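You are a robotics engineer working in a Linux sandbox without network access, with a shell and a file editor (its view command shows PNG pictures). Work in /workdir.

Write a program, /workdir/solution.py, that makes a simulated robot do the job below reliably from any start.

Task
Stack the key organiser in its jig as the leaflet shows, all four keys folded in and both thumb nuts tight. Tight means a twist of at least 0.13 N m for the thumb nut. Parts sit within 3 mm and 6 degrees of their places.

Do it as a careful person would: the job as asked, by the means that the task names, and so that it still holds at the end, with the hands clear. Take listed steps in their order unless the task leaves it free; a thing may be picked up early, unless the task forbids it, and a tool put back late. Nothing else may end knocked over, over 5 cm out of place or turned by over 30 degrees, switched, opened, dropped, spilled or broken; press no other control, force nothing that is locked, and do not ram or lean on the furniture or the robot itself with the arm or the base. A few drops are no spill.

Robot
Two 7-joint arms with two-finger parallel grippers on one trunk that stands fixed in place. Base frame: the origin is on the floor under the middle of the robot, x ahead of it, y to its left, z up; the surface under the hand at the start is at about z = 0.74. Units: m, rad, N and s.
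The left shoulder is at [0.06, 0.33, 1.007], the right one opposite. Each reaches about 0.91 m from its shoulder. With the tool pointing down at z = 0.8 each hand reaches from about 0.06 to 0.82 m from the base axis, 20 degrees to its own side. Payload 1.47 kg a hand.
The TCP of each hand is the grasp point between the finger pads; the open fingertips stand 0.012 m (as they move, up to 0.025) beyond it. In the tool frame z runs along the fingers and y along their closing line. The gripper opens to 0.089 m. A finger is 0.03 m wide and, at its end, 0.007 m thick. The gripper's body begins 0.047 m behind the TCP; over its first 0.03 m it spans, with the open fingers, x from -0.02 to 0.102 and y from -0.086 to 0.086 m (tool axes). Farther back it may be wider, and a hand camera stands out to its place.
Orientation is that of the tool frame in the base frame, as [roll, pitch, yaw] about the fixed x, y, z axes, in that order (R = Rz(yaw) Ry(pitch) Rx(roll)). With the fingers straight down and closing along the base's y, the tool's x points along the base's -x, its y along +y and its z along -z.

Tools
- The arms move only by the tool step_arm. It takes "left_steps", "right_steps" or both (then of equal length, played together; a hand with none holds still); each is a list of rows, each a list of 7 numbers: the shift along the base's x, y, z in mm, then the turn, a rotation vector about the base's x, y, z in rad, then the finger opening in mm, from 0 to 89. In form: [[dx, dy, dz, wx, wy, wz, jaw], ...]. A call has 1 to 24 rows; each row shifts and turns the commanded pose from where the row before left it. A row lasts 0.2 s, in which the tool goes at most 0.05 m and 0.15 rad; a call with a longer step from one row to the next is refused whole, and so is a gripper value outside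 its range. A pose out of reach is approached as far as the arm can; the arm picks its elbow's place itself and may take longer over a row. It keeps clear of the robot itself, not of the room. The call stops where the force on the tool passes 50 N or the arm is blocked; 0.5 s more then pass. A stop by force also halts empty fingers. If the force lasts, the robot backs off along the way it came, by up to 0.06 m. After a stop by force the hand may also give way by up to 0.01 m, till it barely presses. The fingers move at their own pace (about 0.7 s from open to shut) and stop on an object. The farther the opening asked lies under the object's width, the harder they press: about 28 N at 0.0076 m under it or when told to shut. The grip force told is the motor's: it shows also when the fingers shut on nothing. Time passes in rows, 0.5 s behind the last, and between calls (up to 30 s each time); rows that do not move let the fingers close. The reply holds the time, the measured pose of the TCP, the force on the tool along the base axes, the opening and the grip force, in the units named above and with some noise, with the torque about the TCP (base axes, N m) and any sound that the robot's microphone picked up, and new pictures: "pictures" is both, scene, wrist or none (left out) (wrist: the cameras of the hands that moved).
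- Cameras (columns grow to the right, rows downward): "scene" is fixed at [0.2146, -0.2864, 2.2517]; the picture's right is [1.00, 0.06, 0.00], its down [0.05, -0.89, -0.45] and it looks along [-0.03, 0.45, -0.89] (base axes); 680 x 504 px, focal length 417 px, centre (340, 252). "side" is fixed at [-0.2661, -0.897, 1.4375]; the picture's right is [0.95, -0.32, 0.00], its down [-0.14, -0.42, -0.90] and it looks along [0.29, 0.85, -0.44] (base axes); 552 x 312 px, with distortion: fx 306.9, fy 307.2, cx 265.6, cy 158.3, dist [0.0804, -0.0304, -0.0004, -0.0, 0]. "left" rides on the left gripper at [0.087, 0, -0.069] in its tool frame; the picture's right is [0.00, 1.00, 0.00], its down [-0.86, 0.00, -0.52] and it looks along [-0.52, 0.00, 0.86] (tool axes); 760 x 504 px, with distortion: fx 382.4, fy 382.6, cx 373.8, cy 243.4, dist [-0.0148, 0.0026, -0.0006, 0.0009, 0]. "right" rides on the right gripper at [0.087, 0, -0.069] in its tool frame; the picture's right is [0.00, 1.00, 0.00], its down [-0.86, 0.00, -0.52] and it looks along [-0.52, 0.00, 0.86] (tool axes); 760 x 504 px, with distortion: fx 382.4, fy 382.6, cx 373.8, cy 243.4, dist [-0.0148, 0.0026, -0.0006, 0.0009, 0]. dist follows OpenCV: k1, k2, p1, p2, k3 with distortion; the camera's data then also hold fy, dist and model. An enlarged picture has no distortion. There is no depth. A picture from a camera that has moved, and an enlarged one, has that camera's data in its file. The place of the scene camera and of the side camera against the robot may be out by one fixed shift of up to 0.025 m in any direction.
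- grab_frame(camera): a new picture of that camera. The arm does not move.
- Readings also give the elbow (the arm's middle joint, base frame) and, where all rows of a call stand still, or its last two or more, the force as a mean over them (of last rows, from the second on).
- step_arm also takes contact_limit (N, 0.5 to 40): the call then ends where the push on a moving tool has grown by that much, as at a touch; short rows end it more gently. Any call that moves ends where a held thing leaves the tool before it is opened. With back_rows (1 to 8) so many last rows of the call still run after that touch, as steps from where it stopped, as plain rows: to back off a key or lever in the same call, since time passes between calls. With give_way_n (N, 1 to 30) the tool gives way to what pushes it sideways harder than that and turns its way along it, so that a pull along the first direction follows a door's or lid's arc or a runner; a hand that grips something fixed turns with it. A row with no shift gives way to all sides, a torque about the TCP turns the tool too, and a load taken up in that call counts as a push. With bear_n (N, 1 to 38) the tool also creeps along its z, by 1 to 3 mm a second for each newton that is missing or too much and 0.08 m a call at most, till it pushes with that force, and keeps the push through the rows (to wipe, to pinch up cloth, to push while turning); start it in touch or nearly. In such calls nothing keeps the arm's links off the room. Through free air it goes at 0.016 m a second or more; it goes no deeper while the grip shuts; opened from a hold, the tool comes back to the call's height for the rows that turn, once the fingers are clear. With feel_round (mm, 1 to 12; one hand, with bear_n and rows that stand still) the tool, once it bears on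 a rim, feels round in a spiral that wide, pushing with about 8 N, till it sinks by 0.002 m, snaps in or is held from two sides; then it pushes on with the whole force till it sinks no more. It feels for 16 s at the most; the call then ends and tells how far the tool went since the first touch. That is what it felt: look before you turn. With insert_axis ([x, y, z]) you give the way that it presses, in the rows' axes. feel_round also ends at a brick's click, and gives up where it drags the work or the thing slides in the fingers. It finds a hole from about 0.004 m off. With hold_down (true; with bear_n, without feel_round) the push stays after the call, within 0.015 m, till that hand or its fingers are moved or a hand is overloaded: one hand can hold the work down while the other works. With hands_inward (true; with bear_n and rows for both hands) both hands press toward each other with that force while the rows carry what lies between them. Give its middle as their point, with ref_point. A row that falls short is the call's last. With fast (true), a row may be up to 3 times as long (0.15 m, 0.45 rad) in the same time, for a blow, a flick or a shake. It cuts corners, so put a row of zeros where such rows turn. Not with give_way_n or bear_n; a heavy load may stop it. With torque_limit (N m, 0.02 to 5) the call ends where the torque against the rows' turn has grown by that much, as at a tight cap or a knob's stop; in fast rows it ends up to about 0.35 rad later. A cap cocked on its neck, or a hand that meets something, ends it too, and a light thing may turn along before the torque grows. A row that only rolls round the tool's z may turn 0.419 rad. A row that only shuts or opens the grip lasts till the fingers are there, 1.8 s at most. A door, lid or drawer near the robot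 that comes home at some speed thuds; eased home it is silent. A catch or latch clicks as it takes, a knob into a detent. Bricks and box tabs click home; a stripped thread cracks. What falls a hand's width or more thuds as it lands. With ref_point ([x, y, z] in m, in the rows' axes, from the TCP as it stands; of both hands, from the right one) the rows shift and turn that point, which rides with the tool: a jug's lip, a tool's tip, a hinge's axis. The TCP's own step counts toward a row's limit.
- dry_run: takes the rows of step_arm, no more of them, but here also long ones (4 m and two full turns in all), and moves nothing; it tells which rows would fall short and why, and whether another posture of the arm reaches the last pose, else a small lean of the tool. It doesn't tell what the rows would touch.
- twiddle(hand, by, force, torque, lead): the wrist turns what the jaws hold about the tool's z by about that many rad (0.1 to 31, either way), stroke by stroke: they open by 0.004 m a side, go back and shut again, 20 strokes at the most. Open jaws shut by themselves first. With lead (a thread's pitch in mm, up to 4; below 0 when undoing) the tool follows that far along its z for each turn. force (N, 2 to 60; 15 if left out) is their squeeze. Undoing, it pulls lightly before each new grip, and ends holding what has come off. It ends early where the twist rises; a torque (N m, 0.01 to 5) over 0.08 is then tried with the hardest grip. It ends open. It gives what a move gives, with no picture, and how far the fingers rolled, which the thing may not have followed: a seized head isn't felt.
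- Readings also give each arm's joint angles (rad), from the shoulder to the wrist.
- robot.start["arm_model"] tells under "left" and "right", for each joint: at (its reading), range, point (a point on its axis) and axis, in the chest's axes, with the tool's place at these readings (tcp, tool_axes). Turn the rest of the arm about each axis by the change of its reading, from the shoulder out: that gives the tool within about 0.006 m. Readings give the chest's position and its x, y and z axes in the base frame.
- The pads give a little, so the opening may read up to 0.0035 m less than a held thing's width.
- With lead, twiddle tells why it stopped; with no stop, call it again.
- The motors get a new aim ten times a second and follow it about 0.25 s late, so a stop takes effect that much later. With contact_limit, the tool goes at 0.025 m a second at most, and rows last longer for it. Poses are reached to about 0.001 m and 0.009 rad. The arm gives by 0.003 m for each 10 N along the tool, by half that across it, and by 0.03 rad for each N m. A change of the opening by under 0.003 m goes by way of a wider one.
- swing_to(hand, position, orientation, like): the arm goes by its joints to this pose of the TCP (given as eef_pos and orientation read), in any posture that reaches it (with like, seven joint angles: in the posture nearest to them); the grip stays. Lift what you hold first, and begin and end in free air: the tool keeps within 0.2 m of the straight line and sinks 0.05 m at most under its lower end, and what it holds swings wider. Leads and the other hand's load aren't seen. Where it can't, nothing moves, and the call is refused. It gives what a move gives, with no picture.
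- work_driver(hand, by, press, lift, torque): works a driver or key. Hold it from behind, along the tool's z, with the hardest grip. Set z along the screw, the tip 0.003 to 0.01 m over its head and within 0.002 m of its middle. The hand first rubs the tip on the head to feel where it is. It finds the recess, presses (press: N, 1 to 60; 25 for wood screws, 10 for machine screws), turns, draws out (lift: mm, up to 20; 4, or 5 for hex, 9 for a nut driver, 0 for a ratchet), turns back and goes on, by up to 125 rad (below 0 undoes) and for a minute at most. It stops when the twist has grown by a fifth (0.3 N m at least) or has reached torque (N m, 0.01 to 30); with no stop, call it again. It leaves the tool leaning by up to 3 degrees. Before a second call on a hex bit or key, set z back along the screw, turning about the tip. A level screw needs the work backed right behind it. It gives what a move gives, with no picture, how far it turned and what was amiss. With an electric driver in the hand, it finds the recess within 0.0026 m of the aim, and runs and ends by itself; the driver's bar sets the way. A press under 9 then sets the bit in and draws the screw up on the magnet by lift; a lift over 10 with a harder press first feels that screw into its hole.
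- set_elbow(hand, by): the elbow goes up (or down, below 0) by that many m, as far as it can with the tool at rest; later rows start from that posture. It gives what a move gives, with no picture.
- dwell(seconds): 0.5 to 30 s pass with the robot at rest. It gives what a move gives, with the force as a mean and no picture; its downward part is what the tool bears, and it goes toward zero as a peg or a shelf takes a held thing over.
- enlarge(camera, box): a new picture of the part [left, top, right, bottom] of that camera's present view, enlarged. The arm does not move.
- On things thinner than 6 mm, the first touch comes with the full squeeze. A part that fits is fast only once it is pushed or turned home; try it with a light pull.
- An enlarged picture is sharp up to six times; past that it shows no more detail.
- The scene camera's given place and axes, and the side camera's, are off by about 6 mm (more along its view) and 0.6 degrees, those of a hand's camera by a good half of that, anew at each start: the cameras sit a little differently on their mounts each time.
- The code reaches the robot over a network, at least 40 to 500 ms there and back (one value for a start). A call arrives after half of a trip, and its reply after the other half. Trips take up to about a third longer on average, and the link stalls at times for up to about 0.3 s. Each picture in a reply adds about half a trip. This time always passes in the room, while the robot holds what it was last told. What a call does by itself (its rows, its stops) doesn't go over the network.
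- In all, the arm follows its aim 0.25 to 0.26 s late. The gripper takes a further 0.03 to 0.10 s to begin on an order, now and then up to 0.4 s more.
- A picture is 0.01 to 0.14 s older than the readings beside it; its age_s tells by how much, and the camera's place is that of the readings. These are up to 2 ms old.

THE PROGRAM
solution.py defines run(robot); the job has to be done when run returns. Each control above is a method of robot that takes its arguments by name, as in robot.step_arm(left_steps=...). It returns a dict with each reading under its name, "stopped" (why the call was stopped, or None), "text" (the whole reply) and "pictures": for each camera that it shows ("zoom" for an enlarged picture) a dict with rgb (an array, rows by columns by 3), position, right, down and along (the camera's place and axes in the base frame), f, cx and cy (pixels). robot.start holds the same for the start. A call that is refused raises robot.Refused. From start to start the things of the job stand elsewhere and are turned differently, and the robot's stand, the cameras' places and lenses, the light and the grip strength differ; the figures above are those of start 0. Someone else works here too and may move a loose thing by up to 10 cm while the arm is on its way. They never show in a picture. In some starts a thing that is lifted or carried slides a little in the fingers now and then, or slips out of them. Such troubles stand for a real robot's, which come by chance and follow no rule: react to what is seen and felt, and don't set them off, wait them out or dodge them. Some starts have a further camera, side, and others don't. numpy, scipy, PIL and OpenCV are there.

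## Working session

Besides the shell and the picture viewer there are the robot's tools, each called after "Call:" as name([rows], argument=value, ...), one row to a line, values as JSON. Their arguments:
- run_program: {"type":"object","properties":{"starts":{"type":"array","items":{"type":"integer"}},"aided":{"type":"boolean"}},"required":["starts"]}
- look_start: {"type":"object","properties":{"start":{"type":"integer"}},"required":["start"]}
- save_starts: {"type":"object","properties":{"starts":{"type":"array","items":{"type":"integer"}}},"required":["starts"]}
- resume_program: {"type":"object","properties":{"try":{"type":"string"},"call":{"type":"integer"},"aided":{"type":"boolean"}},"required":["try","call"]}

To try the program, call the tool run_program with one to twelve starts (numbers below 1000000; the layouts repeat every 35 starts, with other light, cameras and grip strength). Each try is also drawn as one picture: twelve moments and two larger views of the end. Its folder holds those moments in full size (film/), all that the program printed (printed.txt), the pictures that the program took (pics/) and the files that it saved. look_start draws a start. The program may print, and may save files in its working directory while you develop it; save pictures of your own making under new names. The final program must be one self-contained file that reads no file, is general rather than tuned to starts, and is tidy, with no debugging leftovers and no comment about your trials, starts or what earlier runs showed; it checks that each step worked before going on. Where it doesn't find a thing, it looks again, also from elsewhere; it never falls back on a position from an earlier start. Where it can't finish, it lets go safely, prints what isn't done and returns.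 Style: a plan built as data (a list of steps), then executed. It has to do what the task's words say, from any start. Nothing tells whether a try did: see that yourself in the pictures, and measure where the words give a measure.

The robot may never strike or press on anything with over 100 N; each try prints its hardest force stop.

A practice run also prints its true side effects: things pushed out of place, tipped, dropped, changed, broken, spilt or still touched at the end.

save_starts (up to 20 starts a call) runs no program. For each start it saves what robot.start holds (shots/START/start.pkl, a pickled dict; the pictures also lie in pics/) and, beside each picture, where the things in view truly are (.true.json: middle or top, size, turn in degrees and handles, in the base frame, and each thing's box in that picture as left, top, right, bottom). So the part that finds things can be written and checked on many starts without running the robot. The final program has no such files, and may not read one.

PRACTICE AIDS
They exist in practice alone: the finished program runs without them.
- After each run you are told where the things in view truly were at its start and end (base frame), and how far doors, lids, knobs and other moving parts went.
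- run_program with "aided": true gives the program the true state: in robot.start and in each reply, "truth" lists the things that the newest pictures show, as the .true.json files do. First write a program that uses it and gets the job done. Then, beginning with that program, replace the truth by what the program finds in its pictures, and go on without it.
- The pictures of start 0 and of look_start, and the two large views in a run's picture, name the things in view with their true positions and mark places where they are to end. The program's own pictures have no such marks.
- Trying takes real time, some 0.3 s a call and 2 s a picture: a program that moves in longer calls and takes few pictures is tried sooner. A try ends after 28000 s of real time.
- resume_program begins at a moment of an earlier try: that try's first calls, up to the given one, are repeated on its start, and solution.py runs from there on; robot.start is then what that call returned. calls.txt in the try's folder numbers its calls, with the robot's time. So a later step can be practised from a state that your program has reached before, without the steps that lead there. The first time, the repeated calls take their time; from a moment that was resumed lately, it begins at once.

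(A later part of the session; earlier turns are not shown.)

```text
start 208: the program ran to its end; ended at 978 s after 340 calls; force stops 0; side effects: none; picture: runs/033_start208/film.png
truly, at the start (base frame, m): red key middle [0.613, 0.271, 0.758], turned -90.0 degrees; blue key middle [0.705, 0.271, 0.758], turned -90.0 degrees; yellow key middle [0.567, 0.271, 0.758], turned -90.0 degrees; green key middle [0.659, 0.271, 0.758], turned -90.0 degrees; white spacer middle [0.703, -0.085, 0.757], turned -104.0 degrees; white spacer middle [0.689, -0.144, 0.757], turned -104.0 degrees; orange top bar middle [0.75, -0.128, 0.758], turned -104.0 degrees; thumb nut middle [0.587, 0.137, 0.745], turned -144.0 degrees; thumb nut middle [0.643, -0.243, 0.745], turned 22.0 degrees; camera middle [0.605, -0.355, 0.781], turned -90.0 degrees; ribbed beech board middle [0.686, -0.112, 0.748], turned -104.0 degrees; bottom bar middle [0.68, 0.065, 0.768], turned -90.0 degrees; microphone middle [0.77, -0.285, 0.82], turned -90.0 degrees
truly, at the end (base frame, m): red key middle [0.68, 0.094, 0.761], turned -90.0 degrees; blue key middle [0.68, 0.036, 0.761], turned 90.0 degrees; yellow key middle [0.679, 0.094, 0.769], turned -90.0 degrees; green key middle [0.68, 0.036, 0.769], turned 90.0 degrees; white spacer middle [0.68, 0.11, 0.765], turned -139.0 degrees; white spacer middle [0.68, 0.02, 0.765], turned -129.0 degrees; orange top bar middle [0.68, 0.065, 0.773], turned -90.0 degrees; thumb nut middle [0.68, 0.11, 0.78], turned -166.0 degrees; thumb nut middle [0.68, 0.02, 0.78], turned 57.0 degrees; recorder middle [0.625, -0.665, 0.767], turned -90.0 degrees; camera middle [0.605, -0.355, 0.781], turned -90.0 degrees; ribbed beech board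 middle [0.636, 0.27, 0.748], turned -90.0 degrees
rr 0.0
  331 pick l yellow key c0.3 direct slant0 held[-1.4  0.  -1.3] gap21.9 roll94 tw0.3
  336 see_held [-1.1  0.  -1.3] h1 s0
  345 insert True [-0.2  0.8  0.2] F[-2.5, 0.0, 0.6]
  349 on_post [-0.4  0.4  0. ] h0 s0
  371 pick l green key c0.3 direct slant0 held[-2.   0.  -1.3] gap22.0 roll94 tw0.2
  378 see_held [-2.8  0.  -1.5] h0 s0
  385 insert True [-0.2 -0.  -0.5] F[-0.1, -1.2, 0.4]
  389 on_post [0.4 0.  0. ] h0 s0
  swung yellow key -0.7 agree 0.68
  swung green key -0.2 agree 0.78
  405 unwind l twist 0.79 err 0.0
  434 pick r top bar c1.3 direct slant6 held[ 0.9  0.  -5.2] gap22.1 roll120 tw0.1
  442 see_held [-0.3  0.  -1.2] h-180 s5
  448 jog -0.7
  448 insert True [ 0.7 -0.  -0.7] F[-0.3, -0.5, 2.5]
  452 on_post [1.2 0.  0. ] h0 s0
  462 unwind r twist 0.77 err 0.2
  488 pick l thumb nut c0.0 direct slant0 held[0.5 0.  0.5] gap17.8 roll180 tw0.3
  492 see_held [0.4 0.  0.5] h-180 s0
  496 insert True [ 0.1 -0.1  4.5] F[-1.0, -0.5, 0.8]
  500 on_post [-0.4 -0.   3. ] h0 s10
  509 straddle l [ 0.2 -1.4  4. ] s0.4
  537 twiddle 7.994  s0.7
  542 straddle l [0.3 0.1 3.9] s0.3
  576 twiddle 7.994  s0.6
  580 straddle l [0.2 1.1 2.6] s0.2
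  608 twiddle 7.994  s0.7
  613 straddle l [-1.2 -0.5  3.6] s0.4
  648 twiddle 7.994  s0.9
  650 straddle l [-0.1 -1.7  3.6] s0.2
  682 twiddle 5.48 the twist at the wrist rose to the torque asked for s0.6
  688 on_post [ 0.3 -0.3  0. ] h0 s0
  688 screw True torque 0.06
  720 pick r thumb nut c0.9 direct slant6 held[0.8 0.  2.2] gap17.7 roll89 tw0.3
  726 see_held [0.7 0.  2.2] h180 s6
  733 insert True [ 0.  -0.3  4.3] F[-0.1, 0.2, 0.3]
  737 on_post [0.4 0.  5. ] h0 s0
  744 straddle r [-0.3 -0.4  2.9] s0.3
  764 twiddle 7.994  s0.3
  765 straddle r [-0.3 -0.5  4.4] s0.3
  800 twiddle 7.994  s0.3
  804 straddle r [-0.4  0.7  3.5] s0.3
  841 twiddle 7.994  s0.5
  844 straddle r [-0.1 -0.   3.9] s0.1
  872 twiddle 7.994  s0.4
  874 straddle r [ 0.  -0.6  4.2] s0.2
  907 twiddle 5.323 the twist at the wrist rose to the torque asked for s0.2
  911 on_post [ 0.5 -0.5  0. ] h0 s0
  911 screw True torque 0.06
  918 straddle r [ 0.3 -0.3  3.5] s0.0
  932 twiddle 1.065 the twist at the wrist rose to the torque asked for s0.2
  936 on_post [ 0.5 -0.5  0. ] h0 s0
  936 screw True torque 0.2
  952 straddle l [-0.4  0.4  4.1] s0.1
  966 twiddle 0.89 the twist at the wrist rose to the torque asked for s0.2
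  972 on_post [0.5 0.  0. ] h0 s0
  972 screw True torque 0.2
The key organiser is stacked and both nuts are tight.

start 209: the program ran to its end; ended at 939 s after 346 calls; force stops 0; side effects: none; picture: runs/033_start209/film.png
truly, at the start (base frame, m): red key middle [0.647, 0.37, 0.758], turned -90.0 degrees; blue key middle [0.739, 0.37, 0.758], turned -90.0 degrees; yellow key middle [0.601, 0.37, 0.758], turned -90.0 degrees; green key middle [0.693, 0.37, 0.758], turned -90.0 degrees; white spacer middle [0.641, -0.025, 0.757], turned -90.0 degrees; white spacer middle [0.641, -0.085, 0.757], turned -90.0 degrees; orange top bar middle [0.697, -0.056, 0.758], turned -90.0 degrees; thumb nut middle [0.583, 0.265, 0.745], turned 11.0 degrees; thumb nut middle [0.575, 0.111, 0.745], turned -75.0 degrees; ribbed beech board middle [0.631, -0.055, 0.748], turned -90.0 degrees; camera middle [0.605, -0.255, 0.781], turned -90.0 degrees; bottom bar middle [0.68, 0.165, 0.768], turned -90.0 degrees; microphone middle [0.77, -0.185, 0.82], turned -90.0 degrees
truly, at the end (base frame, m): red key middle [0.68, 0.195, 0.761], turned -90.0 degrees; blue key middle [0.68, 0.136, 0.761], turned 91.0 degrees; yellow key middle [0.68, 0.195, 0.769], turned -89.0 degrees; green key middle [0.68, 0.136, 0.769], turned 91.0 degrees; orange top bar middle [0.68, 0.165, 0.773], turned -90.0 degrees; thumb nut middle [0.68, 0.21, 0.78], turned -19.0 degrees; thumb nut middle [0.68, 0.12, 0.78], turned -99.0 degrees; recorder middle [0.625, -0.565, 0.767], turned -90.0 degrees; ribbed beech board middle [0.67, 0.37, 0.748], turned -90.0 degrees; camera middle [0.605, -0.255, 0.781], turned -90.0 degrees; blue plug middle [0.72, -0.352, 0.746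], turned 0.0 degrees; battery pack middle [0.61, -0.875, 0.771], turned -90.0 degrees
330 pick l green key c0.3 direct slant0 held[-1.1  0.  -2.9] gap21.9 roll265 tw0.3
  330 insert False [266.1 -12.1   4.1] F[-0.5, -0.1, 0.4]
  346 set_down [595.6 188.7 740. ] h-90 s0
  366 pick l green key c0.3 direct slant0 held[0.3 0.  0.5] gap22.1 roll105 tw0.0
  374 see_held [0.5 0.  0.5] h0 s0
  386 feel 6.3
  386 insert True [-0.2  1.6  0.8] F[1.7, -0.7, 0.3]
  390 on_post [-0.4  1.2  0. ] h0 s0
  swung yellow key -0.3 agree 0.69
  swung green key 0.3 agree 0.77
  416 pick l top bar c2.2 direct slant9 held[-5.2  0.  -3.9] gap22.0 roll301 tw0.1
  422 see_held [-5.3  0.  -3.9] h-0 s9
  430 home_in [-0.7 -0.1]
  433 jog -0.1
  433 insert True [ 0.3 -0.9 -0.1] F[-0.3, 0.5, 0.4]
  438 on_post [ 0.8 -1.2  0. ] h0 s0
  459 pick l thumb nut c0.0 direct slant0 held[-0.6  0.   0.5] gap16.6 roll177 tw0.2
  465 see_held [-0.4  0.   0.5] h180 s0
  468 insert True [-0.2  0.   4.6] F[-0.1, -0.8, -0.1]
  473 on_post [-0.4  0.   5. ] h0 s0
  478 straddle l [-0.3 -0.3  4.2] s0.3
  505 twiddle 7.994  s0.1
  513 home_in [-0.4 -0.5]
  514 straddle l [-0.8  0.2  3.5] s0.2
  549 twiddle 7.994  s0.2
  551 straddle l [-0.2  0.1  4. ] s0.2
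  578 twiddle 7.994  s0.7
  581 straddle l [-0.3 -1.2  3.7] s0.2
  616 twiddle 7.994  s0.7
  623 straddle l [-0.5 -0.2  3.8] s0.4
  648 twiddle 4.747 the twist at the wrist rose to the torque asked for s0.5
  652 on_post [ 0.5 -0.3  0. ] h0 s0
  652 screw True torque 0.06
  669 pick l thumb nut c0.0 direct slant0 held[-0.4  0.   0.6] gap17.5 roll183 tw0.1
  675 see_held [0.  0.  0.7] h180 s0
  682 home_in [-0.5  0.7]
  684 insert True [-0.4  0.5  4.5] F[0.4, 0.4, -0.1]
  690 on_post [-0.4  0.4  3. ] h0 s10
  697 straddle l [0.4 0.4 2.7] s0.3
  725 twiddle 7.994  s0.2
  732 straddle l [-0.  -0.2  4.3] s0.1
  768 twiddle 7.994  s0.5
  771 straddle l [0.1 0.1 3.9] s0.1
  798 twiddle 7.994  s0.3
  801 straddle l [-0.5 -0.1  4.3] s0.1
  836 twiddle 7.994  s0.6
  837 straddle l [ 0.3 -0.1  3.8] s0.1
  862 twiddle 4.573 the twist at the wrist rose to the torque asked for s0.2
  866 on_post [0.  0.3 0. ] h0 s0
  866 screw True torque 0.06
  873 straddle l [-0.5  0.   4.3] s0.2
  887 twiddle 0.716 the twist at the wrist rose to the torque asked for s0.2
  891 on_post [-0.3 -0.2  0. ] h0 s0
  891 screw True torque 0.2
  908 straddle l [-0.5 -0.3  3.4] s0.4
  930 twiddle 1.117 the twist at the wrist rose to the torque asked for s0.3
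  934 on_post [-0.2  0.   0. ] h0 s0
  934 screw True torque 0.2
The key organiser is stacked and both nuts are tight.

start 182: the program ran to its end; ended at 937 s after 297 calls; force stops 0; side effects: none; picture: runs/033_start182/film.png
truly, at the start (base frame, m): red key middle [0.601, 0.138, 0.758], turned -72.0 degrees; blue key middle [0.688, 0.167, 0.758], turned -72.0 degrees; yellow key middle [0.557, 0.124, 0.758], turned -72.0 degrees; green key middle [0.644, 0.153, 0.758], turned -72.0 degrees; white spacer middle [0.686, -0.198, 0.757], turned -91.0 degrees; white spacer middle [0.685, -0.258, 0.757], turned -91.0 degrees; orange top bar middle [0.741, -0.229, 0.758], turned -91.0 degrees; thumb nut middle [0.537, -0.07, 0.745], turned 31.0 degrees; thumb nut middle [0.706, -0.132, 0.745], turned 49.0 degrees; ribbed beech board middle [0.622, 0.145, 0.748], turned -72.0 degrees; bottom bar middle [0.68, -0.035, 0.768], turned -90.0 degrees; ribbed beech board middle [0.675, -0.228, 0.748], turned -91.0 degrees; camera middle [0.605, -0.455, 0.781], turned -90.0 degrees
truly, at the end (base frame, m): red key middle [0.68, -0.005, 0.761], turned -90.0 degrees; blue key middle [0.68, -0.064, 0.761], turned 91.0 degrees; yellow key middle [0.679, -0.005, 0.769], turned -90.0 degrees; green key middle [0.68, -0.064, 0.769], turned 91.0 degrees; white spacer middle [0.68, -0.079, 0.765], turned -75.0 degrees; orange top bar middle [0.68, -0.034, 0.773], turned -90.0 degrees; thumb nut middle [0.68, 0.01, 0.78], turned 6.0 degrees; thumb nut middle [0.68, -0.08, 0.78], turned 23.0 degrees; camera middle [0.605, -0.455, 0.781], turned -90.0 degrees; recorder middle [0.625, -0.765, 0.767], turned -90.0 degrees; blue plug middle [0.72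, -0.552, 0.746], turned 0.0 degrees; white plug middle [0.755, -0.527, 0.746], turned 0.0 degrees; yellow plug middle [0.79, -0.507, 0.746], turned 0.0 degrees; microphone middle [0.77, -0.385, 0.82], turned -90.0 degrees; red plug middle [0.825, -0.495, 0.746], turned 0.0 degrees
d l twist 0.50 err 0.3
  353 unwind r twist 0.26 err 0.2
  357 find_parts [680. -35. 740.] h90 s0 | thu[537 -71 740] thu[ 706 -132  740] top[ 742 -229  756] gre[650  93 748]
  swung blue key -0.8 agree 0.77
  swung yellow key -0.8 agree 0.71
  400 pick r green key c0.7 direct slant2 held[0.3 0.  0.8] gap22.1 roll165 tw0.1
  406 see_held [-1.5  0.   4.4] h179 s2
  415 feel 16.3
  415 insert True [ 2.9  0.3 -2.4] F[0.4, 0.5, -0.4]
  419 on_post [0.8 0.4 0. ] h-0 s0
  swung yellow key -0.4 agree 0.69
  swung green key 0.0 agree 0.78
  442 pick r top bar c0.3 direct slant0 held[ 0.   0.  -4.7] gap22.0 roll99 tw0.3
  448 see_held [-0.2  0.  -4.7] h-0 s0
  455 jog -0.3
  455 insert True [-0.1 -0.3 -0.3] F[-0.7, -1.0, 3.7]
  460 on_post [ 0.4 -0.4  0. ] h-0 s0
  478 pick r thumb nut c0.1 direct slant2 held[0.2 0.  1. ] gap18.0 roll179 tw0.4
  483 see_held [0. 0. 1.] h180 s2
  491 home_in [ 0.9 -0.2]
  493 insert True [-0.3 -0.3  4.4] F[0.2, 0.1, -0.3]
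  497 on_post [-0.  -0.4  4. ] h-0 s0
  503 straddle r [-0.3 -0.3  3.9] s0.3
  531 twiddle 7.994  s0.3
  540 straddle r [ 0.5 -0.1  4.3] s0.2
  575 twiddle 7.994  s0.6
  577 straddle r [-0.3  0.2  3.5] s0.5
  605 twiddle 7.994  s0.4
  608 straddle r [-0.  -0.4  3.7] s0.2
  643 twiddle 7.994  s0.3
  646 straddle r [ 0.3 -0.4  3.7] s0.3
  679 twiddle 5.48 the twist at the wrist rose to the torque asked for s0.1
  683 on_post [0.3 0.5 0. ] h-0 s0
  683 screw True torque 0.06
  700 pick r thumb nut c1.3 direct slant0 held[3.4 0.  0.6] gap17.8 roll97 tw0.2
  704 see_held [3.6 0.  0.6] h180 s0
  708 insert True [ 0.  -0.4  4.7] F[-0.4, 0.7, 0.0]
  713 on_post [-0.4 -0.4  4. ] h-0 s0
  717 straddle r [-0.5  0.5  3.6] s0.2
  746 twiddle 7.994  s0.1
  749 straddle r [-0.3 -0.3  3.9] s0.1
  777 twiddle 7.994  s0.5
  780 straddle r [0.2 0.1 3.7] s0.1
  813 twiddle 7.994  s0.5
  817 straddle r [0.1 0.7 3.6] s0.4
  845 twiddle 7.994  s0.3
  849 straddle r [-0.   0.   3.4] s0.1
  881 twiddle 5.079 the twist at the wrist rose to the torque asked for s0.5
  885 on_post [-0.5  0.   0. ] h-0 s0
  885 screw True torque 0.06
  890 straddle r [-0.2  0.1  4. ] s0.2
  903 twiddle 0.611 the twist at the wrist rose to the torque asked for s0.2
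  907 on_post [-0.  -0.3  0. ] h-0 s0
  907 screw True torque 0.2
  914 straddle r [-0.4 -0.6  3.8] s0.3
  928 twiddle 0.593 the twist at the wrist rose to the torque asked for s0.2
  932 on_post [-0.5 -0.5  0. ] h-0 s0
  932 screw True torque 0.2
The key organiser is stacked and both nuts are tight.

start 186: the program ran to its end; ended at 983 s after 318 calls; force stops 0; side effects: none; picture: runs/033_start186/film.png
truly, at the start (base frame, m): red key middle [0.645, 0.156, 0.758], turned -84.0 degrees; blue key middle [0.737, 0.165, 0.758], turned -84.0 degrees; yellow key middle [0.599, 0.152, 0.758], turned -84.0 degrees; green key middle [0.691, 0.161, 0.758], turned -84.0 degrees; white spacer middle [0.608, -0.171, 0.757], turned -84.0 degrees; white spacer middle [0.615, -0.23, 0.757], turned -84.0 degrees; orange top bar middle [0.667, -0.194, 0.758], turned -84.0 degrees; thumb nut middle [0.565, -0.344, 0.745], turned 48.0 degrees; thumb nut middle [0.569, -0.073, 0.745], turned -108.0 degrees; ribbed beech board middle [0.602, -0.202, 0.748], turned -84.0 degrees; camera middle [0.605, -0.455, 0.781], turned -90.0 degrees; ribbed beech board middle [0.668, 0.158, 0.748], turned -84.0 degrees; bottom bar middle [0.68, -0.035, 0.768], turned -90.0 degrees; microphone middle [0.77, -0.385, 0.82], turned -90.0 degrees
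truly, at the end (base frame, m): red key middle [0.68, -0.006, 0.761], turned -91.0 degrees; blue key middle [0.68, -0.065, 0.761], turned 89.0 degrees; yellow key middle [0.679, -0.006, 0.769], turned -90.0 degrees; green key middle [0.68, -0.065, 0.769], turned 88.0 degrees; white spacer middle [0.68, 0.01, 0.765], turned -75.0 degrees; white spacer middle [0.68, -0.08, 0.765], turned -77.0 degrees; orange top bar middle [0.68, -0.035, 0.773], turned -90.0 degrees; thumb nut middle [0.68, -0.08, 0.78], turned 42.0 degrees; thumb nut middle [0.68, 0.01, 0.78], turned -133.0 degrees; camera middle [0.605, -0.455, 0.781], turned -90.0 degrees; recorder middle [0.625, -0.765, 0.767], turned -90.0 degrees; blue plug middle [0.72, -0.552, 0.746], turned 0.0 degrees; white plug middle [0.755, -0.527, 0.746], turned 0.0 degrees; yellow plug middle [0.79, -0.507, 0.746], turned 0.0 degrees; microphone middle [0.77, -0.385, 0.82], turned -90.0 degrees; red plug middle [0.825, -0.495, 0.746], turned 0.0 degrees
 [-0.1 -1.3  0. ] F[1.5, -0.3, 0.1]
  331 on_post [-0.4 -0.8  0. ] h0 s0
  350 pick l green key c1.6 direct slant9 held[ 0.3  0.  -2. ] gap22.1 roll289 tw0.4
  360 see_held [ 0.3  0.  -2. ] h-180 s9
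  375 feel 14.5
  375 insert True [0.4 1.7 0.4] F[0.5, -0.3, -0.2]
  379 on_post [0.  0.8 0. ] h0 s0
  swung yellow key -0.5 agree 0.67
  swung green key -0.5 agree 0.78
  410 pick r top bar c0.3 direct slant0 held[-0.5  0.  -4.9] gap22.0 roll96 tw0.1
  418 see_held [-0.5  0.  -4.8] h-0 s0
  422 jog -0.1
  422 insert True [ 0.5 -0.3 -0.1] F[0.4, -0.8, -0.6]
  426 on_post [ 1.2 -0.4  0. ] h0 s0
  445 pick r thumb nut c0.1 direct slant2 held[-0.4  0.   1. ] gap18.3 roll177 tw0.3
  449 see_held [-0.7  0.   1. ] h180 s2
  453 insert True [-0.4 -0.4  4.3] F[-0.3, -1.1, 0.9]
  457 on_post [-0.4  0.   5. ] h0 s0
  464 straddle r [-0.4 -0.1  3.5] s0.4
  493 twiddle 7.994  s0.5
  495 straddle r [-0.4  0.1  4.4] s0.3
  531 twiddle 7.994  s0.3
  533 straddle r [ 0.4 -0.5  4.3] s0.2
  562 twiddle 7.994  s0.1
  564 straddle r [ 0.1 -0.4  3.3] s0.2
  599 twiddle 7.994  s0.6
  603 straddle r [-0.5  0.2  4.4] s0.4
  636 twiddle 5.725 the twist at the wrist rose to the torque asked for s0.5
  640 on_post [-0.5 -0.2  0. ] h0 s0
  640 screw True torque 0.06
While trying to run a nut down the right post: the thumb nut is not where it was seen.
  676 unwind l twist 0.41 err 0.3
  695 find_parts [680.1 -35.1 740. ] h90 s0 | thu[ 649 -309  740]
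  724 pick r thumb nut c0.0 direct slant0 held[-0.4  0.   1.4] gap18.0 roll182 tw0.1
  732 see_held [-0.7  0.   1.3] h180 s0
  736 insert True [0.2 0.3 4.4] F[1.0, 0.3, 0.1]
  740 on_post [0.4 0.4 4. ] h0 s0
  745 straddle r [0.7 0.8 3.9] s0.1
  774 twiddle 7.994  s0.6
  778 straddle r [-0.1 -0.1  3.4] s0.2
  814 twiddle 7.994  s0.4
  816 straddle r [ 0.1 -0.3  4. ] s0.2
  845 twiddle 7.994  s0.3
  847 straddle r [0.  0.1 3.9] s0.2
  882 twiddle 7.994  s0.7
  885 straddle r [-0.3  0.5  3.5] s0.3
  918 twiddle 5.498 the twist at the wrist rose to the torque asked for s0.5
  922 on_post [-0.5 -0.2  0. ] h0 s0
  922 screw True torque 0.06
  928 straddle r [-0.  -0.2  3.5] s0.1
  940 twiddle 0.209 the twist at the wrist rose to the torque asked for s0.3
  944 on_post [-0.3  0.2  0. ] h0 s0
  944 screw True torque 0.2
  957 straddle r [ 0.  -0.5  4.3] s0.4
  971 twiddle 0.89 the twist at the wrist rose to the torque asked for s0.1
  976 on_post [ 0.5 -0.2  0. ] h0 s0
  976 screw True torque 0.2
The key organiser is stacked and both nuts are tight.
```

```bash
cd /workdir; ls; wc -l src/*; cat dev/build.py; grep -h "While trying" runs/033*/printed.txt 2>/dev/null | head -40; ls runs | tail -15
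```

```text
dev
pics
runs
shots
solution.py
src
start0
   69 src/a_geometry.py
  279 src/b_camera.py
  167 src/c_hand.py
  276 src/d_find.py
  183 src/e_bench.py
  134 src/f_grip.py
  455 src/g_job.py
 1563 total
"""build.py [dev] [extra-file]: writes solution.py"""
import glob,sys
s=''.join(open(f).read() for f in sorted(glob.glob('/workdir/src/*.py')))
if 'dev' in sys.argv[1:2]:
    s+=open('/workdir/dev/tail.py').read()
    for f in sys.argv[2:]: s+=open(f).read() if f.endswith('.py') else f+'\n'
compile(s,'solution','exec'); open('/workdir/solution.py','w').write(s); print(len(s.splitlines()),'lines')
While trying to put the green key on the right post: stopped in row 16 (left hand): the held thing left the tool; the commanded pose is now the measured one.
While trying to run a nut down the right post: the thumb nut is not where it was seen.
While trying to put the green key on the right post: stopped in row 13 (left hand): the held thing left the tool; the commanded pose is now the measured one.
030_start147
031_start147
032_start151
033_start182
033_start186
033_start195
033_start196
033_start199
033_start200
033_start202
033_start204
033_start205
033_start207
033_start208
033_start209
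```

```bash
cd /workdir; cat src/a_geometry* src/b_camera* src/c_hand*
```

```text
"""Stacks the key organiser in its jig. Lengths are in mm, poses are 4 x 4 frames."""
import contextlib
import itertools
from dataclasses import dataclass, field

import cv2
import numpy as np
from scipy import ndimage
from scipy.optimize import least_squares
from scipy.spatial.transform import Rotation

DEG = np.pi / 180


# ---------------------------------------------------------------- geometry

def shift(x=0.0, y=0.0, z=0.0):
    pose = np.eye(4)
    pose[:3, 3] = x, y, z
    return pose


def turn(x=0.0, y=0.0, z=0.0):
    pose = np.eye(4)
    pose[:3, :3] = cv2.Rodrigues(np.array([x, y, z], float))[0]
    return pose


def inverse(pose):
    return np.linalg.inv(pose)


def carry(pose, points):
    """Points given in a frame (or in a stack of frames), in that frame's parent."""
    return np.asarray(points) @ np.swapaxes(pose[..., :3, :3], -1, -2) + pose[..., None, :3, 3]


def place_of(pose):
    return pose[..., :3, 3]


def heading(pose):
    return np.arctan2(pose[..., 1, 0], pose[..., 0, 0])


def slant(pose):
    return np.arccos(np.clip(abs(pose[..., 2, 2]), 0, 1))


def wrap(angle):
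    return (angle + np.pi) % (2 * np.pi) - np.pi


def turn_between(first, second):
    return Rotation.from_matrix(second[:3, :3] @ first[:3, :3].T).as_rotvec()


def distance(first, second):
    return np.linalg.norm(place_of(first) - place_of(second), axis=-1)


def level(pose):
    return shift(*place_of(pose)) @ turn(z=heading(pose))


def raised(pose, height):
    return shift(z=height) @ pose


# ---------------------------------------------------------------- shapes

TABLE, BOARD, RIB = 740.0, 748.0, 756.0     # heights of what a part may lie on
JIG_TOP, POST_TOP, POST_SPAN = 757.0, 783.0, 45.0


def rim(length, width, radius, z, x=0.0, lower=False, step=1.5):
    """Samples of a level edge round a rounded box: place, tangent and the side it is seen from."""
    angles = (np.arange(4)[:, None] + np.linspace(0, 1, 9)).ravel() * np.pi / 2
    corners = np.repeat([[1, 1], [-1, 1], [-1, -1], [1, -1]], 9, axis=0)
    ring = corners * [length / 2 - radius, width / 2 - radius] + radius * np.c_[np.cos(angles), np.sin(angles)]
    ring, angles = np.vstack([ring, ring[:1]]), np.r_[angles, 2 * np.pi]
    run = np.r_[0, np.cumsum(np.linalg.norm(np.diff(ring, axis=0), axis=1) + 1e-9)]
    at = np.linspace(0, run[-1], max(16, int(run[-1] / step)), endpoint=False)
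    px, py, out = (np.interp(at, run, values) for values in (ring[:, 0] + x, ring[:, 1], angles))
    zero = np.zeros_like(px)
    facing = np.c_[np.cos(out), np.sin(out), zero] if lower else np.c_[zero, zero, zero + 1]
    return np.stack([np.c_[px, py, zero + z], np.c_[-np.sin(out), np.cos(out), zero], facing], axis=1)


def slab(length, width, radius, height, bevel=0.3, step=1.5):
    return np.vstack([rim(length - 2 * bevel, width - 2 * bevel, radius - bevel, height - bevel, step=step),
                      rim(length, width, radius, bevel, lower=True, step=step)])


def hole(diameter, z, x=0.0):
    return rim(diameter, diameter, diameter / 2, z, x)


def blade():
    sides = rim(30, 7.7, 0.1, 3.2, x=24.5)
    return sides[(abs(sides[:, 1, 0]) > 0.99) & (sides[:, 0, 0] > 13)]


def spots(radius, z, xs=(0.0,)):
    angles = np.arange(16) * np.pi / 8
    return np.vstack([np.c_[x + radius * np.cos(angles), radius * np.sin(angles), np.full(16, z)] for x in xs])


@dataclass(eq=False)
class Kind:
    """A kind of part. Its frame lies on its underside, in its hole (the bar's: between its holes)."""
    name: str
    width: float
    height: float
    extent: tuple                           # from where to where it reaches along its x
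    edges: np.ndarray
    face: np.ndarray                        # points on its coloured top
    patch: tuple                            # length and width of that top
    hue: tuple                              # middle and half range, degrees
    saturation: tuple
    symmetry: int                           # 1: has a way round; 2: two alike; 0: round
    depth: float                            # how far the fingertips go beneath its underside
    drop: float = 1.0                       # how far it may fall to its seat


def key_kind(colour, hue, saturation):
    edges = np.vstack([rim(21.9, 21.8, 6, 3.4, x=0.85), rim(22, 22, 6.5, -0.7, x=0.85, lower=True), hole(5.7, 3.6), blade()])
    return Kind(colour + " key", 22, 5, (-10, 42), edges, spots(7, 5), (17.6, 17.6), hue, saturation, 1, 0.7)


def upended(length, width, radius, thickness, bore=None):
    """The edges of a slab that stands on its narrow side, with its faces towards y and -y."""
    step = 1.5 if length < 50 else 3
    face = [rim(length, width, radius, thickness / 2 - 0.3, lower=lower, step=step) for lower in (False, True)]
    face = np.vstack(face + ([hole(bore, thickness / 2 - 0.5)] if bore else []))
    edges = np.vstack([face @ turn(x=side * 90 * DEG)[:3, :3].T for side in (1, -1)])
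    edges[:, 0, 2] += width / 2 - 0.3
    return edges


def on_edge(kind, length, radius, bore=None):
    """The kind of a flat part that has come to stand on its narrow side."""
    edges = upended(length, kind.width, radius, kind.height, bore)
    if kind.symmetry == 1:
        spine = rim(60, 2, 0.1, 13, x=12)
        edges = np.vstack([edges, spine[(abs(spine[:, 1, 0]) > 0.99) & (spine[:, 0, 0] > 13)]])
    face = np.array([(x * length, y * kind.height, kind.width - 1) for x in np.linspace(-0.3, 0.3, 8) for y in (-0.3, 0.3)])
    return Kind(kind.name, kind.height, kind.width, kind.extent, edges, face, (0.8 * length, kind.height),
                kind.hue, kind.saturation, kind.symmetry or 2, 5 - kind.width)


def lying_nut_edges():
    flanks = rim(10, 18.2, 0.1, 8.7)
    return np.vstack([upended(18, 18, 9, 10, 6) @ turn(z=90 * DEG)[:3, :3], flanks[abs(flanks[:, 1, 0]) > 0.99]])


RED_KEY = key_kind("red", (4, 10), (0.3, 1))
BLUE_KEY = key_kind("blue", (220, 25), (0.3, 1))
YELLOW_KEY = key_kind("yellow", (52, 9), (0.35, 1))
GREEN_KEY = key_kind("green", (125, 35), (0.2, 1))
KEYS = RED_KEY, BLUE_KEY, YELLOW_KEY, GREEN_KEY
SPACER = Kind("spacer", 20, 3, (-10, 10), np.vstack([rim(20, 20, 10, 2.4), rim(20, 20, 10, 0.4, lower=True), hole(5.7, 2.3)]),
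              spots(6.5, 3), (16, 16), (0, 360), (0, 0.22), 0, 1.3, 5.5)
TOP_BAR = Kind("top bar", 22, 4, (-56, 56),
               np.vstack([rim(111.6, 21.9, 6.3, 3.5, step=3), rim(112, 22, 6.5, 0.2, lower=True, step=3),
                          hole(5.9, 3.4, -45), hole(5.9, 3.4, 45)]),
               spots(7, 4, (-45, -22, 0, 22, 45)), (110, 19), (20, 8), (0.35, 1), 2, 4.5)
NUT = Kind("thumb nut", 18, 10, (-9, 9), np.vstack([rim(18.3, 18.3, 9.15, 9.05), rim(18, 18, 9, 0, lower=True), hole(5.55, 8.8)]),
           spots(6, 10), (14.4, 14.4), (52, 13.5), (0.25, 1), 0, -1.0, 4.0)
LYING_NUT = Kind(NUT.name, 18, 17.4, (-5, 5), lying_nut_edges(), spots(3.5, 16.5), NUT.patch, NUT.hue, NUT.saturation, 2, -4.0)
ON_EDGE = [on_edge(key, 22, 6, 5.7) for key in KEYS] + [on_edge(SPACER, 20, 10, 5.7), on_edge(TOP_BAR, 112, 6.5)]
KINDS = [*KEYS, SPACER, TOP_BAR, NUT, LYING_NUT, *ON_EDGE]
HELD_NUT_EDGES = np.vstack([rim(18, 18, 9, 9.05, lower=True) * [[1], [1], [-1]], rim(18, 18, 9, 0, lower=True), hole(7, 10)])
JIG_EDGES = np.vstack([slab(170, 54, 4.5, JIG_TOP - TABLE, step=3), rim(113, 23, 0.5, JIG_TOP - TABLE, step=3)])

LEAFLET_WIDTH, LEAFLET_LENGTH, LEAFLET_SLOPE = 420, 328, 54 * DEG       # its frame is in the middle of its foot
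LEAFLET_EDGES = (rim(LEAFLET_WIDTH, LEAFLET_LENGTH, 0.5, 0, step=6) - [[0, LEAFLET_LENGTH / 2, 0], [0] * 3, [0] * 3]
                 ) @ turn(x=LEAFLET_SLOPE)[:3, :3]
LEAFLET_EDGES = LEAFLET_EDGES[LEAFLET_EDGES[:, 0, 2] < 60]


def postures(kind):
    """The kinds that tell how such a part may lie or stand."""
    return [other for other in KINDS if other.name == kind.name]


# ---------------------------------------------------------------- cameras

MOUNT = shift(87, 0, -69 - 24.7) @ turn(y=-31.1 * DEG) @ turn(z=90 * DEG)


@dataclass
class Lens:
    """What is known of a hand camera: where it sits, and the colour that it gives the table."""
    mount: np.ndarray = field(default_factory=MOUNT.copy)
    grey: np.ndarray = None


def sample(image, pixels):
    """The image's values at an array of pixel places; zero outside."""
    flat = pixels.reshape(-1, 2).astype(np.float32)
    padded = np.vstack([flat, np.zeros((-len(flat) % 1024, 2), np.float32)]).reshape(-1, 1024, 2)
    values = cv2.remap(image, padded, None, cv2.INTER_LINEAR)
    return values.reshape(-1, *image.shape[2:])[:len(flat)].reshape(pixels.shape[:-1] + image.shape[2:])


class View:
    """A picture of a hand camera with the pose that the hand had."""

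    def __init__(self, picture, pose, gap, lens):
        self.rgb = np.asarray(picture["rgb"], np.float32)
        self.pose, self.lens = pose, lens
        self.focal = np.array([picture["f"], picture.get("fy", picture["f"])])
        self.centre = np.array([picture["cx"], picture["cy"]]) - 0.5
        self.distortion = picture.get("dist", [0.0] * 5)
        self.clear = self.past_fingers(gap)
        smooth = cv2.GaussianBlur(self.rgb, (0, 0), 0.8)
        level = 8 * (cv2.GaussianBlur(self.rgb.max(axis=2), (0, 0), 6)[..., None] + 15)
        across, down = (cv2.Sobel(smooth, cv2.CV_32F, *way) / level for way in ((1, 0), (0, 1)))
        self.tensor = np.dstack([(a * b).sum(axis=2) for a, b in ((across, across), (across, down), (down, down))])

    @property
    def camera(self):
        return self.pose @ self.lens.mount

    def project(self, points):
        seen = (points - place_of(self.camera)) @ self.camera[:3, :3]
        depth = np.maximum(seen[..., 2], 1e-3)
        x, y = np.clip(seen[..., 0] / depth, -2, 2), np.clip(seen[..., 1] / depth, -2, 2)
        k1, k2, p1, p2, k3 = self.distortion
        r2 = x * x + y * y
        gain = 1 + r2 * (k1 + r2 * (k2 + r2 * k3))
        bent = np.stack([x * gain + 2 * p1 * x * y + p2 * (r2 + 2 * x * x),
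                         y * gain + 2 * p2 * x * y + p1 * (r2 + 2 * y * y)], axis=-1)
        return bent * self.focal + self.centre

    def past_fingers(self, gap):
        """One where the picture shows the room, zero at its border and on the fingers."""
        clear = np.zeros(self.rgb.shape[:2], np.float32)
        clear[3:-3, 3:-3] = 1
        half, drawn_back = gap / 2, shift(z=-12.5 * (gap / 89) ** 3.5)
        links = [(16, half - 0.5, half + 9, 1, -20), (17, half - 0.5, half + 15, -14, -50), (22, half + 2, half + 26, -36, -58),
                 (24, 8, 66, -66, -74)]
        for side in (1, -1):
            boxes = [np.array(list(itertools.product((-x, x), (side * inner, side * outer), (low, high))), float)
                     for x, inner, outer, low, high in links]
            for solid in (boxes[0], boxes[1], np.vstack(boxes[2:])):
                pixels = self.project(carry(self.pose @ drawn_back, solid)).round().astype(np.int32)
                cv2.fillConvexPoly(clear, cv2.convexHull(pixels), 0)
        return clear

    def colours(self, points):
        """Hue (degrees), saturation and brightness (the table's is one) at points, and which are in sight."""
        pixels = self.project(points)
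        grey = np.full(3, 150.0) if self.lens.grey is None else self.lens.grey
        rgb = (sample(self.rgb, pixels) / grey).astype(np.float32)
        hsv = cv2.cvtColor(rgb.reshape(1, -1, 3), cv2.COLOR_RGB2HSV).reshape(rgb.shape)
        hsv[..., 0] -= 14 * (hsv[..., 1] - 0.6)             # warm colours turn yellower as they deepen in shade
        return hsv, sample(self.clear, pixels) > 0.5

    def sharpness(self, pixels, normals):
        """How steeply the colour changes along the normals."""
        xx, xy, yy = np.moveaxis(sample(self.tensor, pixels), -1, 0)
        nx, ny = normals[..., 0], normals[..., 1]
        return np.sqrt(np.maximum(xx * nx * nx + 2 * xy * nx * ny + yy * ny * ny, 0))

    def trace(self, edges, poses):
        """Where the edges fall in the picture: pixels, normals, and whether each is in sight."""
        points = carry(poses, edges[:, 0])
        pixels = self.project(points)
        along = self.project(carry(poses, edges[:, 0] + 0.1 * edges[:, 1])) - pixels
        normals = along[..., ::-1] * [1, -1] / (np.linalg.norm(along, axis=-1, keepdims=True) + 1e-9)
        facing = edges[:, 2] @ np.swapaxes(poses[..., :3, :3], -1, -2)
        ray = place_of(self.camera) - points
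        faces = np.sum(facing * ray, axis=-1) > 0.15 * np.linalg.norm(ray, axis=-1)
        return pixels, normals, faces & (sample(self.clear, pixels) > 0.5)


# ---------------------------------------------------------------- fitting shapes to pictures

FAINT = 0.04                                # the sharpness of an edge that is just seen


def agreement(views, edges, poses):
    """For each pose, the share of the shape's edges that the pictures show (0 to 1)."""
    total = count = 0
    for view in views:
        pixels, normals, seen = view.trace(edges, poses)
        across = view.sharpness(pixels, normals)
        clean = np.maximum(across - view.sharpness(pixels, normals[..., ::-1] * [1, -1]), 0)
        total = total + np.sum(seen * clean / (clean + FAINT), axis=-1)
        count = count + np.maximum(seen.sum(axis=-1), 0.3 * len(edges))
    return total / count


def find_edges(view, edges, pose, reach):
    """The picture's edges nearest to the shape's: shape points, pixels, normals, weights."""
    pixels, normals, seen = view.trace(edges, pose)
    pixels, normals, points = pixels[seen], normals[seen], edges[seen, 0]
    if not len(points):
        return points, pixels, normals, np.zeros(0)
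    steps = np.arange(-reach - 1, reach + 1.1)
    profile = view.sharpness(pixels[:, None] + steps[:, None] * normals[:, None], normals[:, None])
    before, here, after = profile[:, :-2], profile[:, 1:-1], profile[:, 2:]
    merit = here * (here >= before) * (here >= after) * np.exp(-0.5 * (steps[1:-1] / reach) ** 2)
    row, best = np.arange(len(points)), merit.argmax(axis=1)
    a, b, c = before[row, best], here[row, best], after[row, best]
    offset = steps[best + 1] + np.clip(0.5 * (a - c) / np.minimum(a - 2 * b + c, -1e-9), -0.5, 0.5)
    return points, pixels + offset[:, None] * normals, normals, (merit[row, best] > 0) * b * b / (b * b + FAINT ** 2)


def adjust(views, edges, pose_for, spread, starts=None, reaches=(3, 2, 2)):
    """Fits the unknowns of pose_for, which are about zero within spread, to the pictures' edges."""
    spread = np.asarray(spread, float)
    unknowns = np.zeros(len(spread))
    for reach in reaches:
        poses = starts or [pose_for(unknowns * spread)] * len(views)
        found = [find_edges(view, edges, pose, reach) for view, pose in zip(views, poses)]

        def misfit(scaled):
            pose = pose_for(scaled * spread)
            gaps = [weights * np.sum((view.project(carry(pose, points)) - pixels) * normals, axis=1)
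                    for view, (points, pixels, normals, weights) in zip(views, found)]
            gaps = np.concatenate(gaps)
            return np.r_[gaps / (1 + (gaps / 0.7) ** 2) ** 0.25, 2 * scaled]

        unknowns, starts = least_squares(misfit, unknowns, max_nfev=25, xtol=1e-4).x, None
    return pose_for(unknowns * spread)


def nudged(pose, by):
    """The pose shifted and turned along its own axes."""
    return pose @ shift(*by[:3]) @ turn(*by[3:6])


def spread_round(pose, span, step, yaws=(0.0,), lifts=(0.0,)):
    """A stack of poses on a grid round a pose."""
    steps = np.arange(-round(span / step), round(span / step) + 1) * step
    offsets = np.array(list(itertools.product(steps, steps, lifts)))
    poses = np.repeat([pose @ turn(z=yaw) for yaw in yaws], len(offsets), axis=0)
    poses[:, :3, 3] += np.tile(offsets, (len(yaws), 1))
    return poses


def best_of(views, edges, poses):
    return poses[np.argmax(agreement(views, edges, poses))]


# ---------------------------------------------------------------- hands

TIP = 24.7                                  # fingertips beyond the TCP
TO_TCP = shift(z=-TIP)
DOWN = np.diag([-1.0, 1.0, -1.0, 1.0])
ARM_LENGTH, WRIST_OFFSET, WRIST_TO_TIP = 648.5, 76.0, 271.5
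STILL = 2                                   # rows that let an arm come to rest


def hand_pose(place, yaw, lean=(0.0, 0.0)):
    """Fingertips at a place, pointing down, with the wrist tipped towards lean."""
    return shift(*place) @ turn(-lean[1], lean[0]) @ turn(z=yaw) @ DOWN


def yaw_and_lean(pose):
    up = -pose[:3, 2]
    lean = up[:2] / np.sinc(np.arccos(np.clip(up[2], -1, 1)) / np.pi)
    return heading(turn(lean[1], -lean[0]) @ pose @ DOWN), lean


class Hand:
    """One arm. Its pose is that of the point between the fingertips."""

    def __init__(self, robot, side):
        self.robot, self.side = robot, side
        self.sign = 1 if side == "left" else -1
        self.shoulder = np.array([60.0, 330.0 * self.sign, 1007.0])
        self.rest = hand_pose((480, 560 * self.sign, 990), np.pi)
        self.read(robot.start)
        self.aim, self.jaw, self.lens = self.pose, 89.0, Lens()

    def read(self, reply):
        self.reply = reply
        tcp = shift(*1000 * np.array(reply[self.side + "_eef_pos"]))
        tcp[:3, :3] = Rotation.from_euler("xyz", reply[self.side + "_orientation"]).as_matrix()
        self.pose = tcp @ shift(z=TIP)
        self.gap = 1000 * reply[self.side + "_finger_gap"]
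        joints = reply[self.side + "_joint angles"]
        self.twist = abs(joints[0] + self.sign * self.bearing(self.pose))   # how far the shoulder faces away from the hand
        self.roll = joints[6] + np.pi

    def spare_reach(self, pose):
        """How much farther the arm could stretch at this pose."""
        axis = pose[..., :3, 2]
        arm = place_of(pose) - WRIST_TO_TIP * axis - self.shoulder
        along = np.sum(arm * axis, axis=-1)
        across = np.sqrt(np.maximum(np.sum(arm * arm, axis=-1) - along ** 2, 0))
        return ARM_LENGTH - np.hypot(across - WRIST_OFFSET, along)

    def bearing(self, pose):
        offset = place_of(pose) - self.shoulder
        return np.arctan2(offset[..., 1], offset[..., 0])

    def roll_at(self, pose):
        """The last joint's angle at this pose; its stops lie near zero and a full turn."""
        yaw = np.arctan2(-pose[..., 0, 1] - pose[..., 1, 0], pose[..., 1, 1] - pose[..., 0, 0])
        return self.sign * (yaw - self.bearing(pose)) % (2 * np.pi)

    def within_reach(self, poses, spare):
        """The poses tipped towards the shoulder as far as the reach needs, and by what angle."""
        bearing = self.bearing(poses)
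        axis = np.stack([np.sin(bearing), -np.cos(bearing), 0 * bearing], axis=-1)
        tipped, angle = poses.copy(), np.zeros(np.shape(bearing))
        for _ in range(4):
            angle = np.clip(angle + (spare - self.spare_reach(tipped)) / WRIST_TO_TIP, 0, 40 * DEG)
            tipped[..., :3, :3] = Rotation.from_rotvec(axis * angle[..., None]).as_matrix() @ poses[..., :3, :3]
        return tipped, angle

    def line(self, start, end, stride, roll=None):
        """Poses from start to end, with the wrist turning the way that its stops allow."""
        first = self.roll_at(start)
        if roll is not None:
            first = roll + wrap(first - roll)
        spin = self.sign * (self.roll_at(end) - first) + wrap(self.bearing(end) - self.bearing(start))
        (yaw, lean), (_, end_lean) = yaw_and_lean(start), yaw_and_lean(end)
        if distance(start, end) < 60 and np.linalg.norm(turn_between(start, end)) < 0.2 and abs(spin) < np.pi:
            spin = wrap(spin)
        angle = abs(spin) + np.linalg.norm(end_lean - lean)
        count = int(max(distance(start, end) / stride, angle / 0.14)) + 1
        return [hand_pose(place_of(start) * (1 - t) + place_of(end) * t, yaw + spin * t,
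                          lean * (1 - t) + end_lean * t) for t in np.arange(1, count + 1) / count]

    def follow(self, path, **options):
        """Runs through the poses. Returns why the arm stopped, if it did."""
        for first in range(0, len(path), 24):
            tcps = [pose @ TO_TCP for pose in [self.aim] + path[first:first + 24]]
            rows = [[*map(float, place_of(b) - place_of(a)), *map(float, turn_between(a, b)), float(self.jaw)]
                    for a, b in zip(tcps, tcps[1:])]
            self.read(self.robot.step_arm(**{self.side + "_steps": rows}, **options))
            if self.reply["stopped"]:
                self.aim = self.pose
                return self.reply["stopped"]
            self.aim = path[first:first + 24][-1]
        return None

    def move(self, *targets, stride=40.0, **options):
        """Goes through free air by way of the targets, pausing at one that comes twice, and comes to rest."""
        path, start, roll = [], self.aim, self.roll
        for target in targets:
            path += self.line(start, target, stride, roll)
            start, roll = target, None
        return self.follow(path + [start] * STILL, **options) or self.settle()

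    def settle(self):
        """Waits till a lagging arm is at rest, and learns from where it is what it takes its aim to be."""
        before = self.aim
        for _ in range(6):
            if distance(before, self.pose) < 1.5 and np.linalg.norm(turn_between(before, self.pose)) < 0.015:
                break
            before = self.pose
            self.follow([self.aim] * 2 * STILL)
        error = place_of(self.pose) - place_of(self.aim)
        astray = np.linalg.norm(error) > 3 or np.linalg.norm(turn_between(self.aim, self.pose)) > 0.03
        self.aim = self.pose if astray else shift(*error / 2) @ self.aim

    def unwind(self):
        """Swings the elbow back on top; a twisted arm runs into the stop of its first joint."""
        tcp = self.aim @ TO_TCP
        posture = [-self.sign * float(self.bearing(tcp)), 0, 0, 2, 0, 1, float(self.roll_at(self.aim)) - np.pi]
        with contextlib.suppress(self.robot.Refused):
            self.read(self.robot.swing_to(hand=self.side, position=(place_of(tcp) / 1000).tolist(), like=posture,
                                          orientation=Rotation.from_matrix(tcp[:3, :3]).as_euler("xyz").tolist()))
            self.settle()

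    def home_in(self, target):
        """Corrects the aim till the hand stands right over or at the target."""
        for _ in range(6):
            error, twist = (target - self.pose)[:2, 3], turn_between(self.pose, target)[2]
            if np.hypot(np.linalg.norm(error), POST_SPAN * twist) < 0.55:
                break
            place = place_of(self.aim)
            self.follow([shift(*0.7 * error) @ shift(*place) @ turn(z=0.7 * twist) @ shift(*-place) @ self.aim] * STILL)

    def lower(self, height, limit=3.0):
        """Goes gently straight down to a height. Returns whether it touched something on the way."""
        for _ in range(3):
            start, drop = self.aim, self.pose[2, 3] - height
            if drop < 0.5:
                break
            if self.follow(self.line(start, raised(start, -drop), 2.0), contact_limit=limit):
                self.aim = raised(start, self.pose[2, 3] - start[2, 3])
                return True
        return False

    def feel(self, radius, force):
        """Feels for the hole with what the hand holds. Returns how far it sank."""
        before = self.pose[2, 3]
        self.follow([self.aim] * 2, bear_n=force, feel_round=radius, insert_axis=[0, 0, -1])
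        self.aim = self.pose
        return before - self.pose[2, 3]

    def set_jaw(self, opening):
        self.jaw = opening
        self.follow([self.aim])

    def release(self, opening):
        """Takes the push off what it holds, and lets go."""
        push = self.reply[self.side + "_wrist_force"][2]
        if push > 2:
            self.follow([raised(self.aim, min(0.3 * push, 2.5))])
        self.set_jaw(opening)

    def look(self):
        self.follow([self.aim], pictures="wrist")
        return View(self.reply["pictures"][self.side], self.pose, self.gap, self.lens)
```

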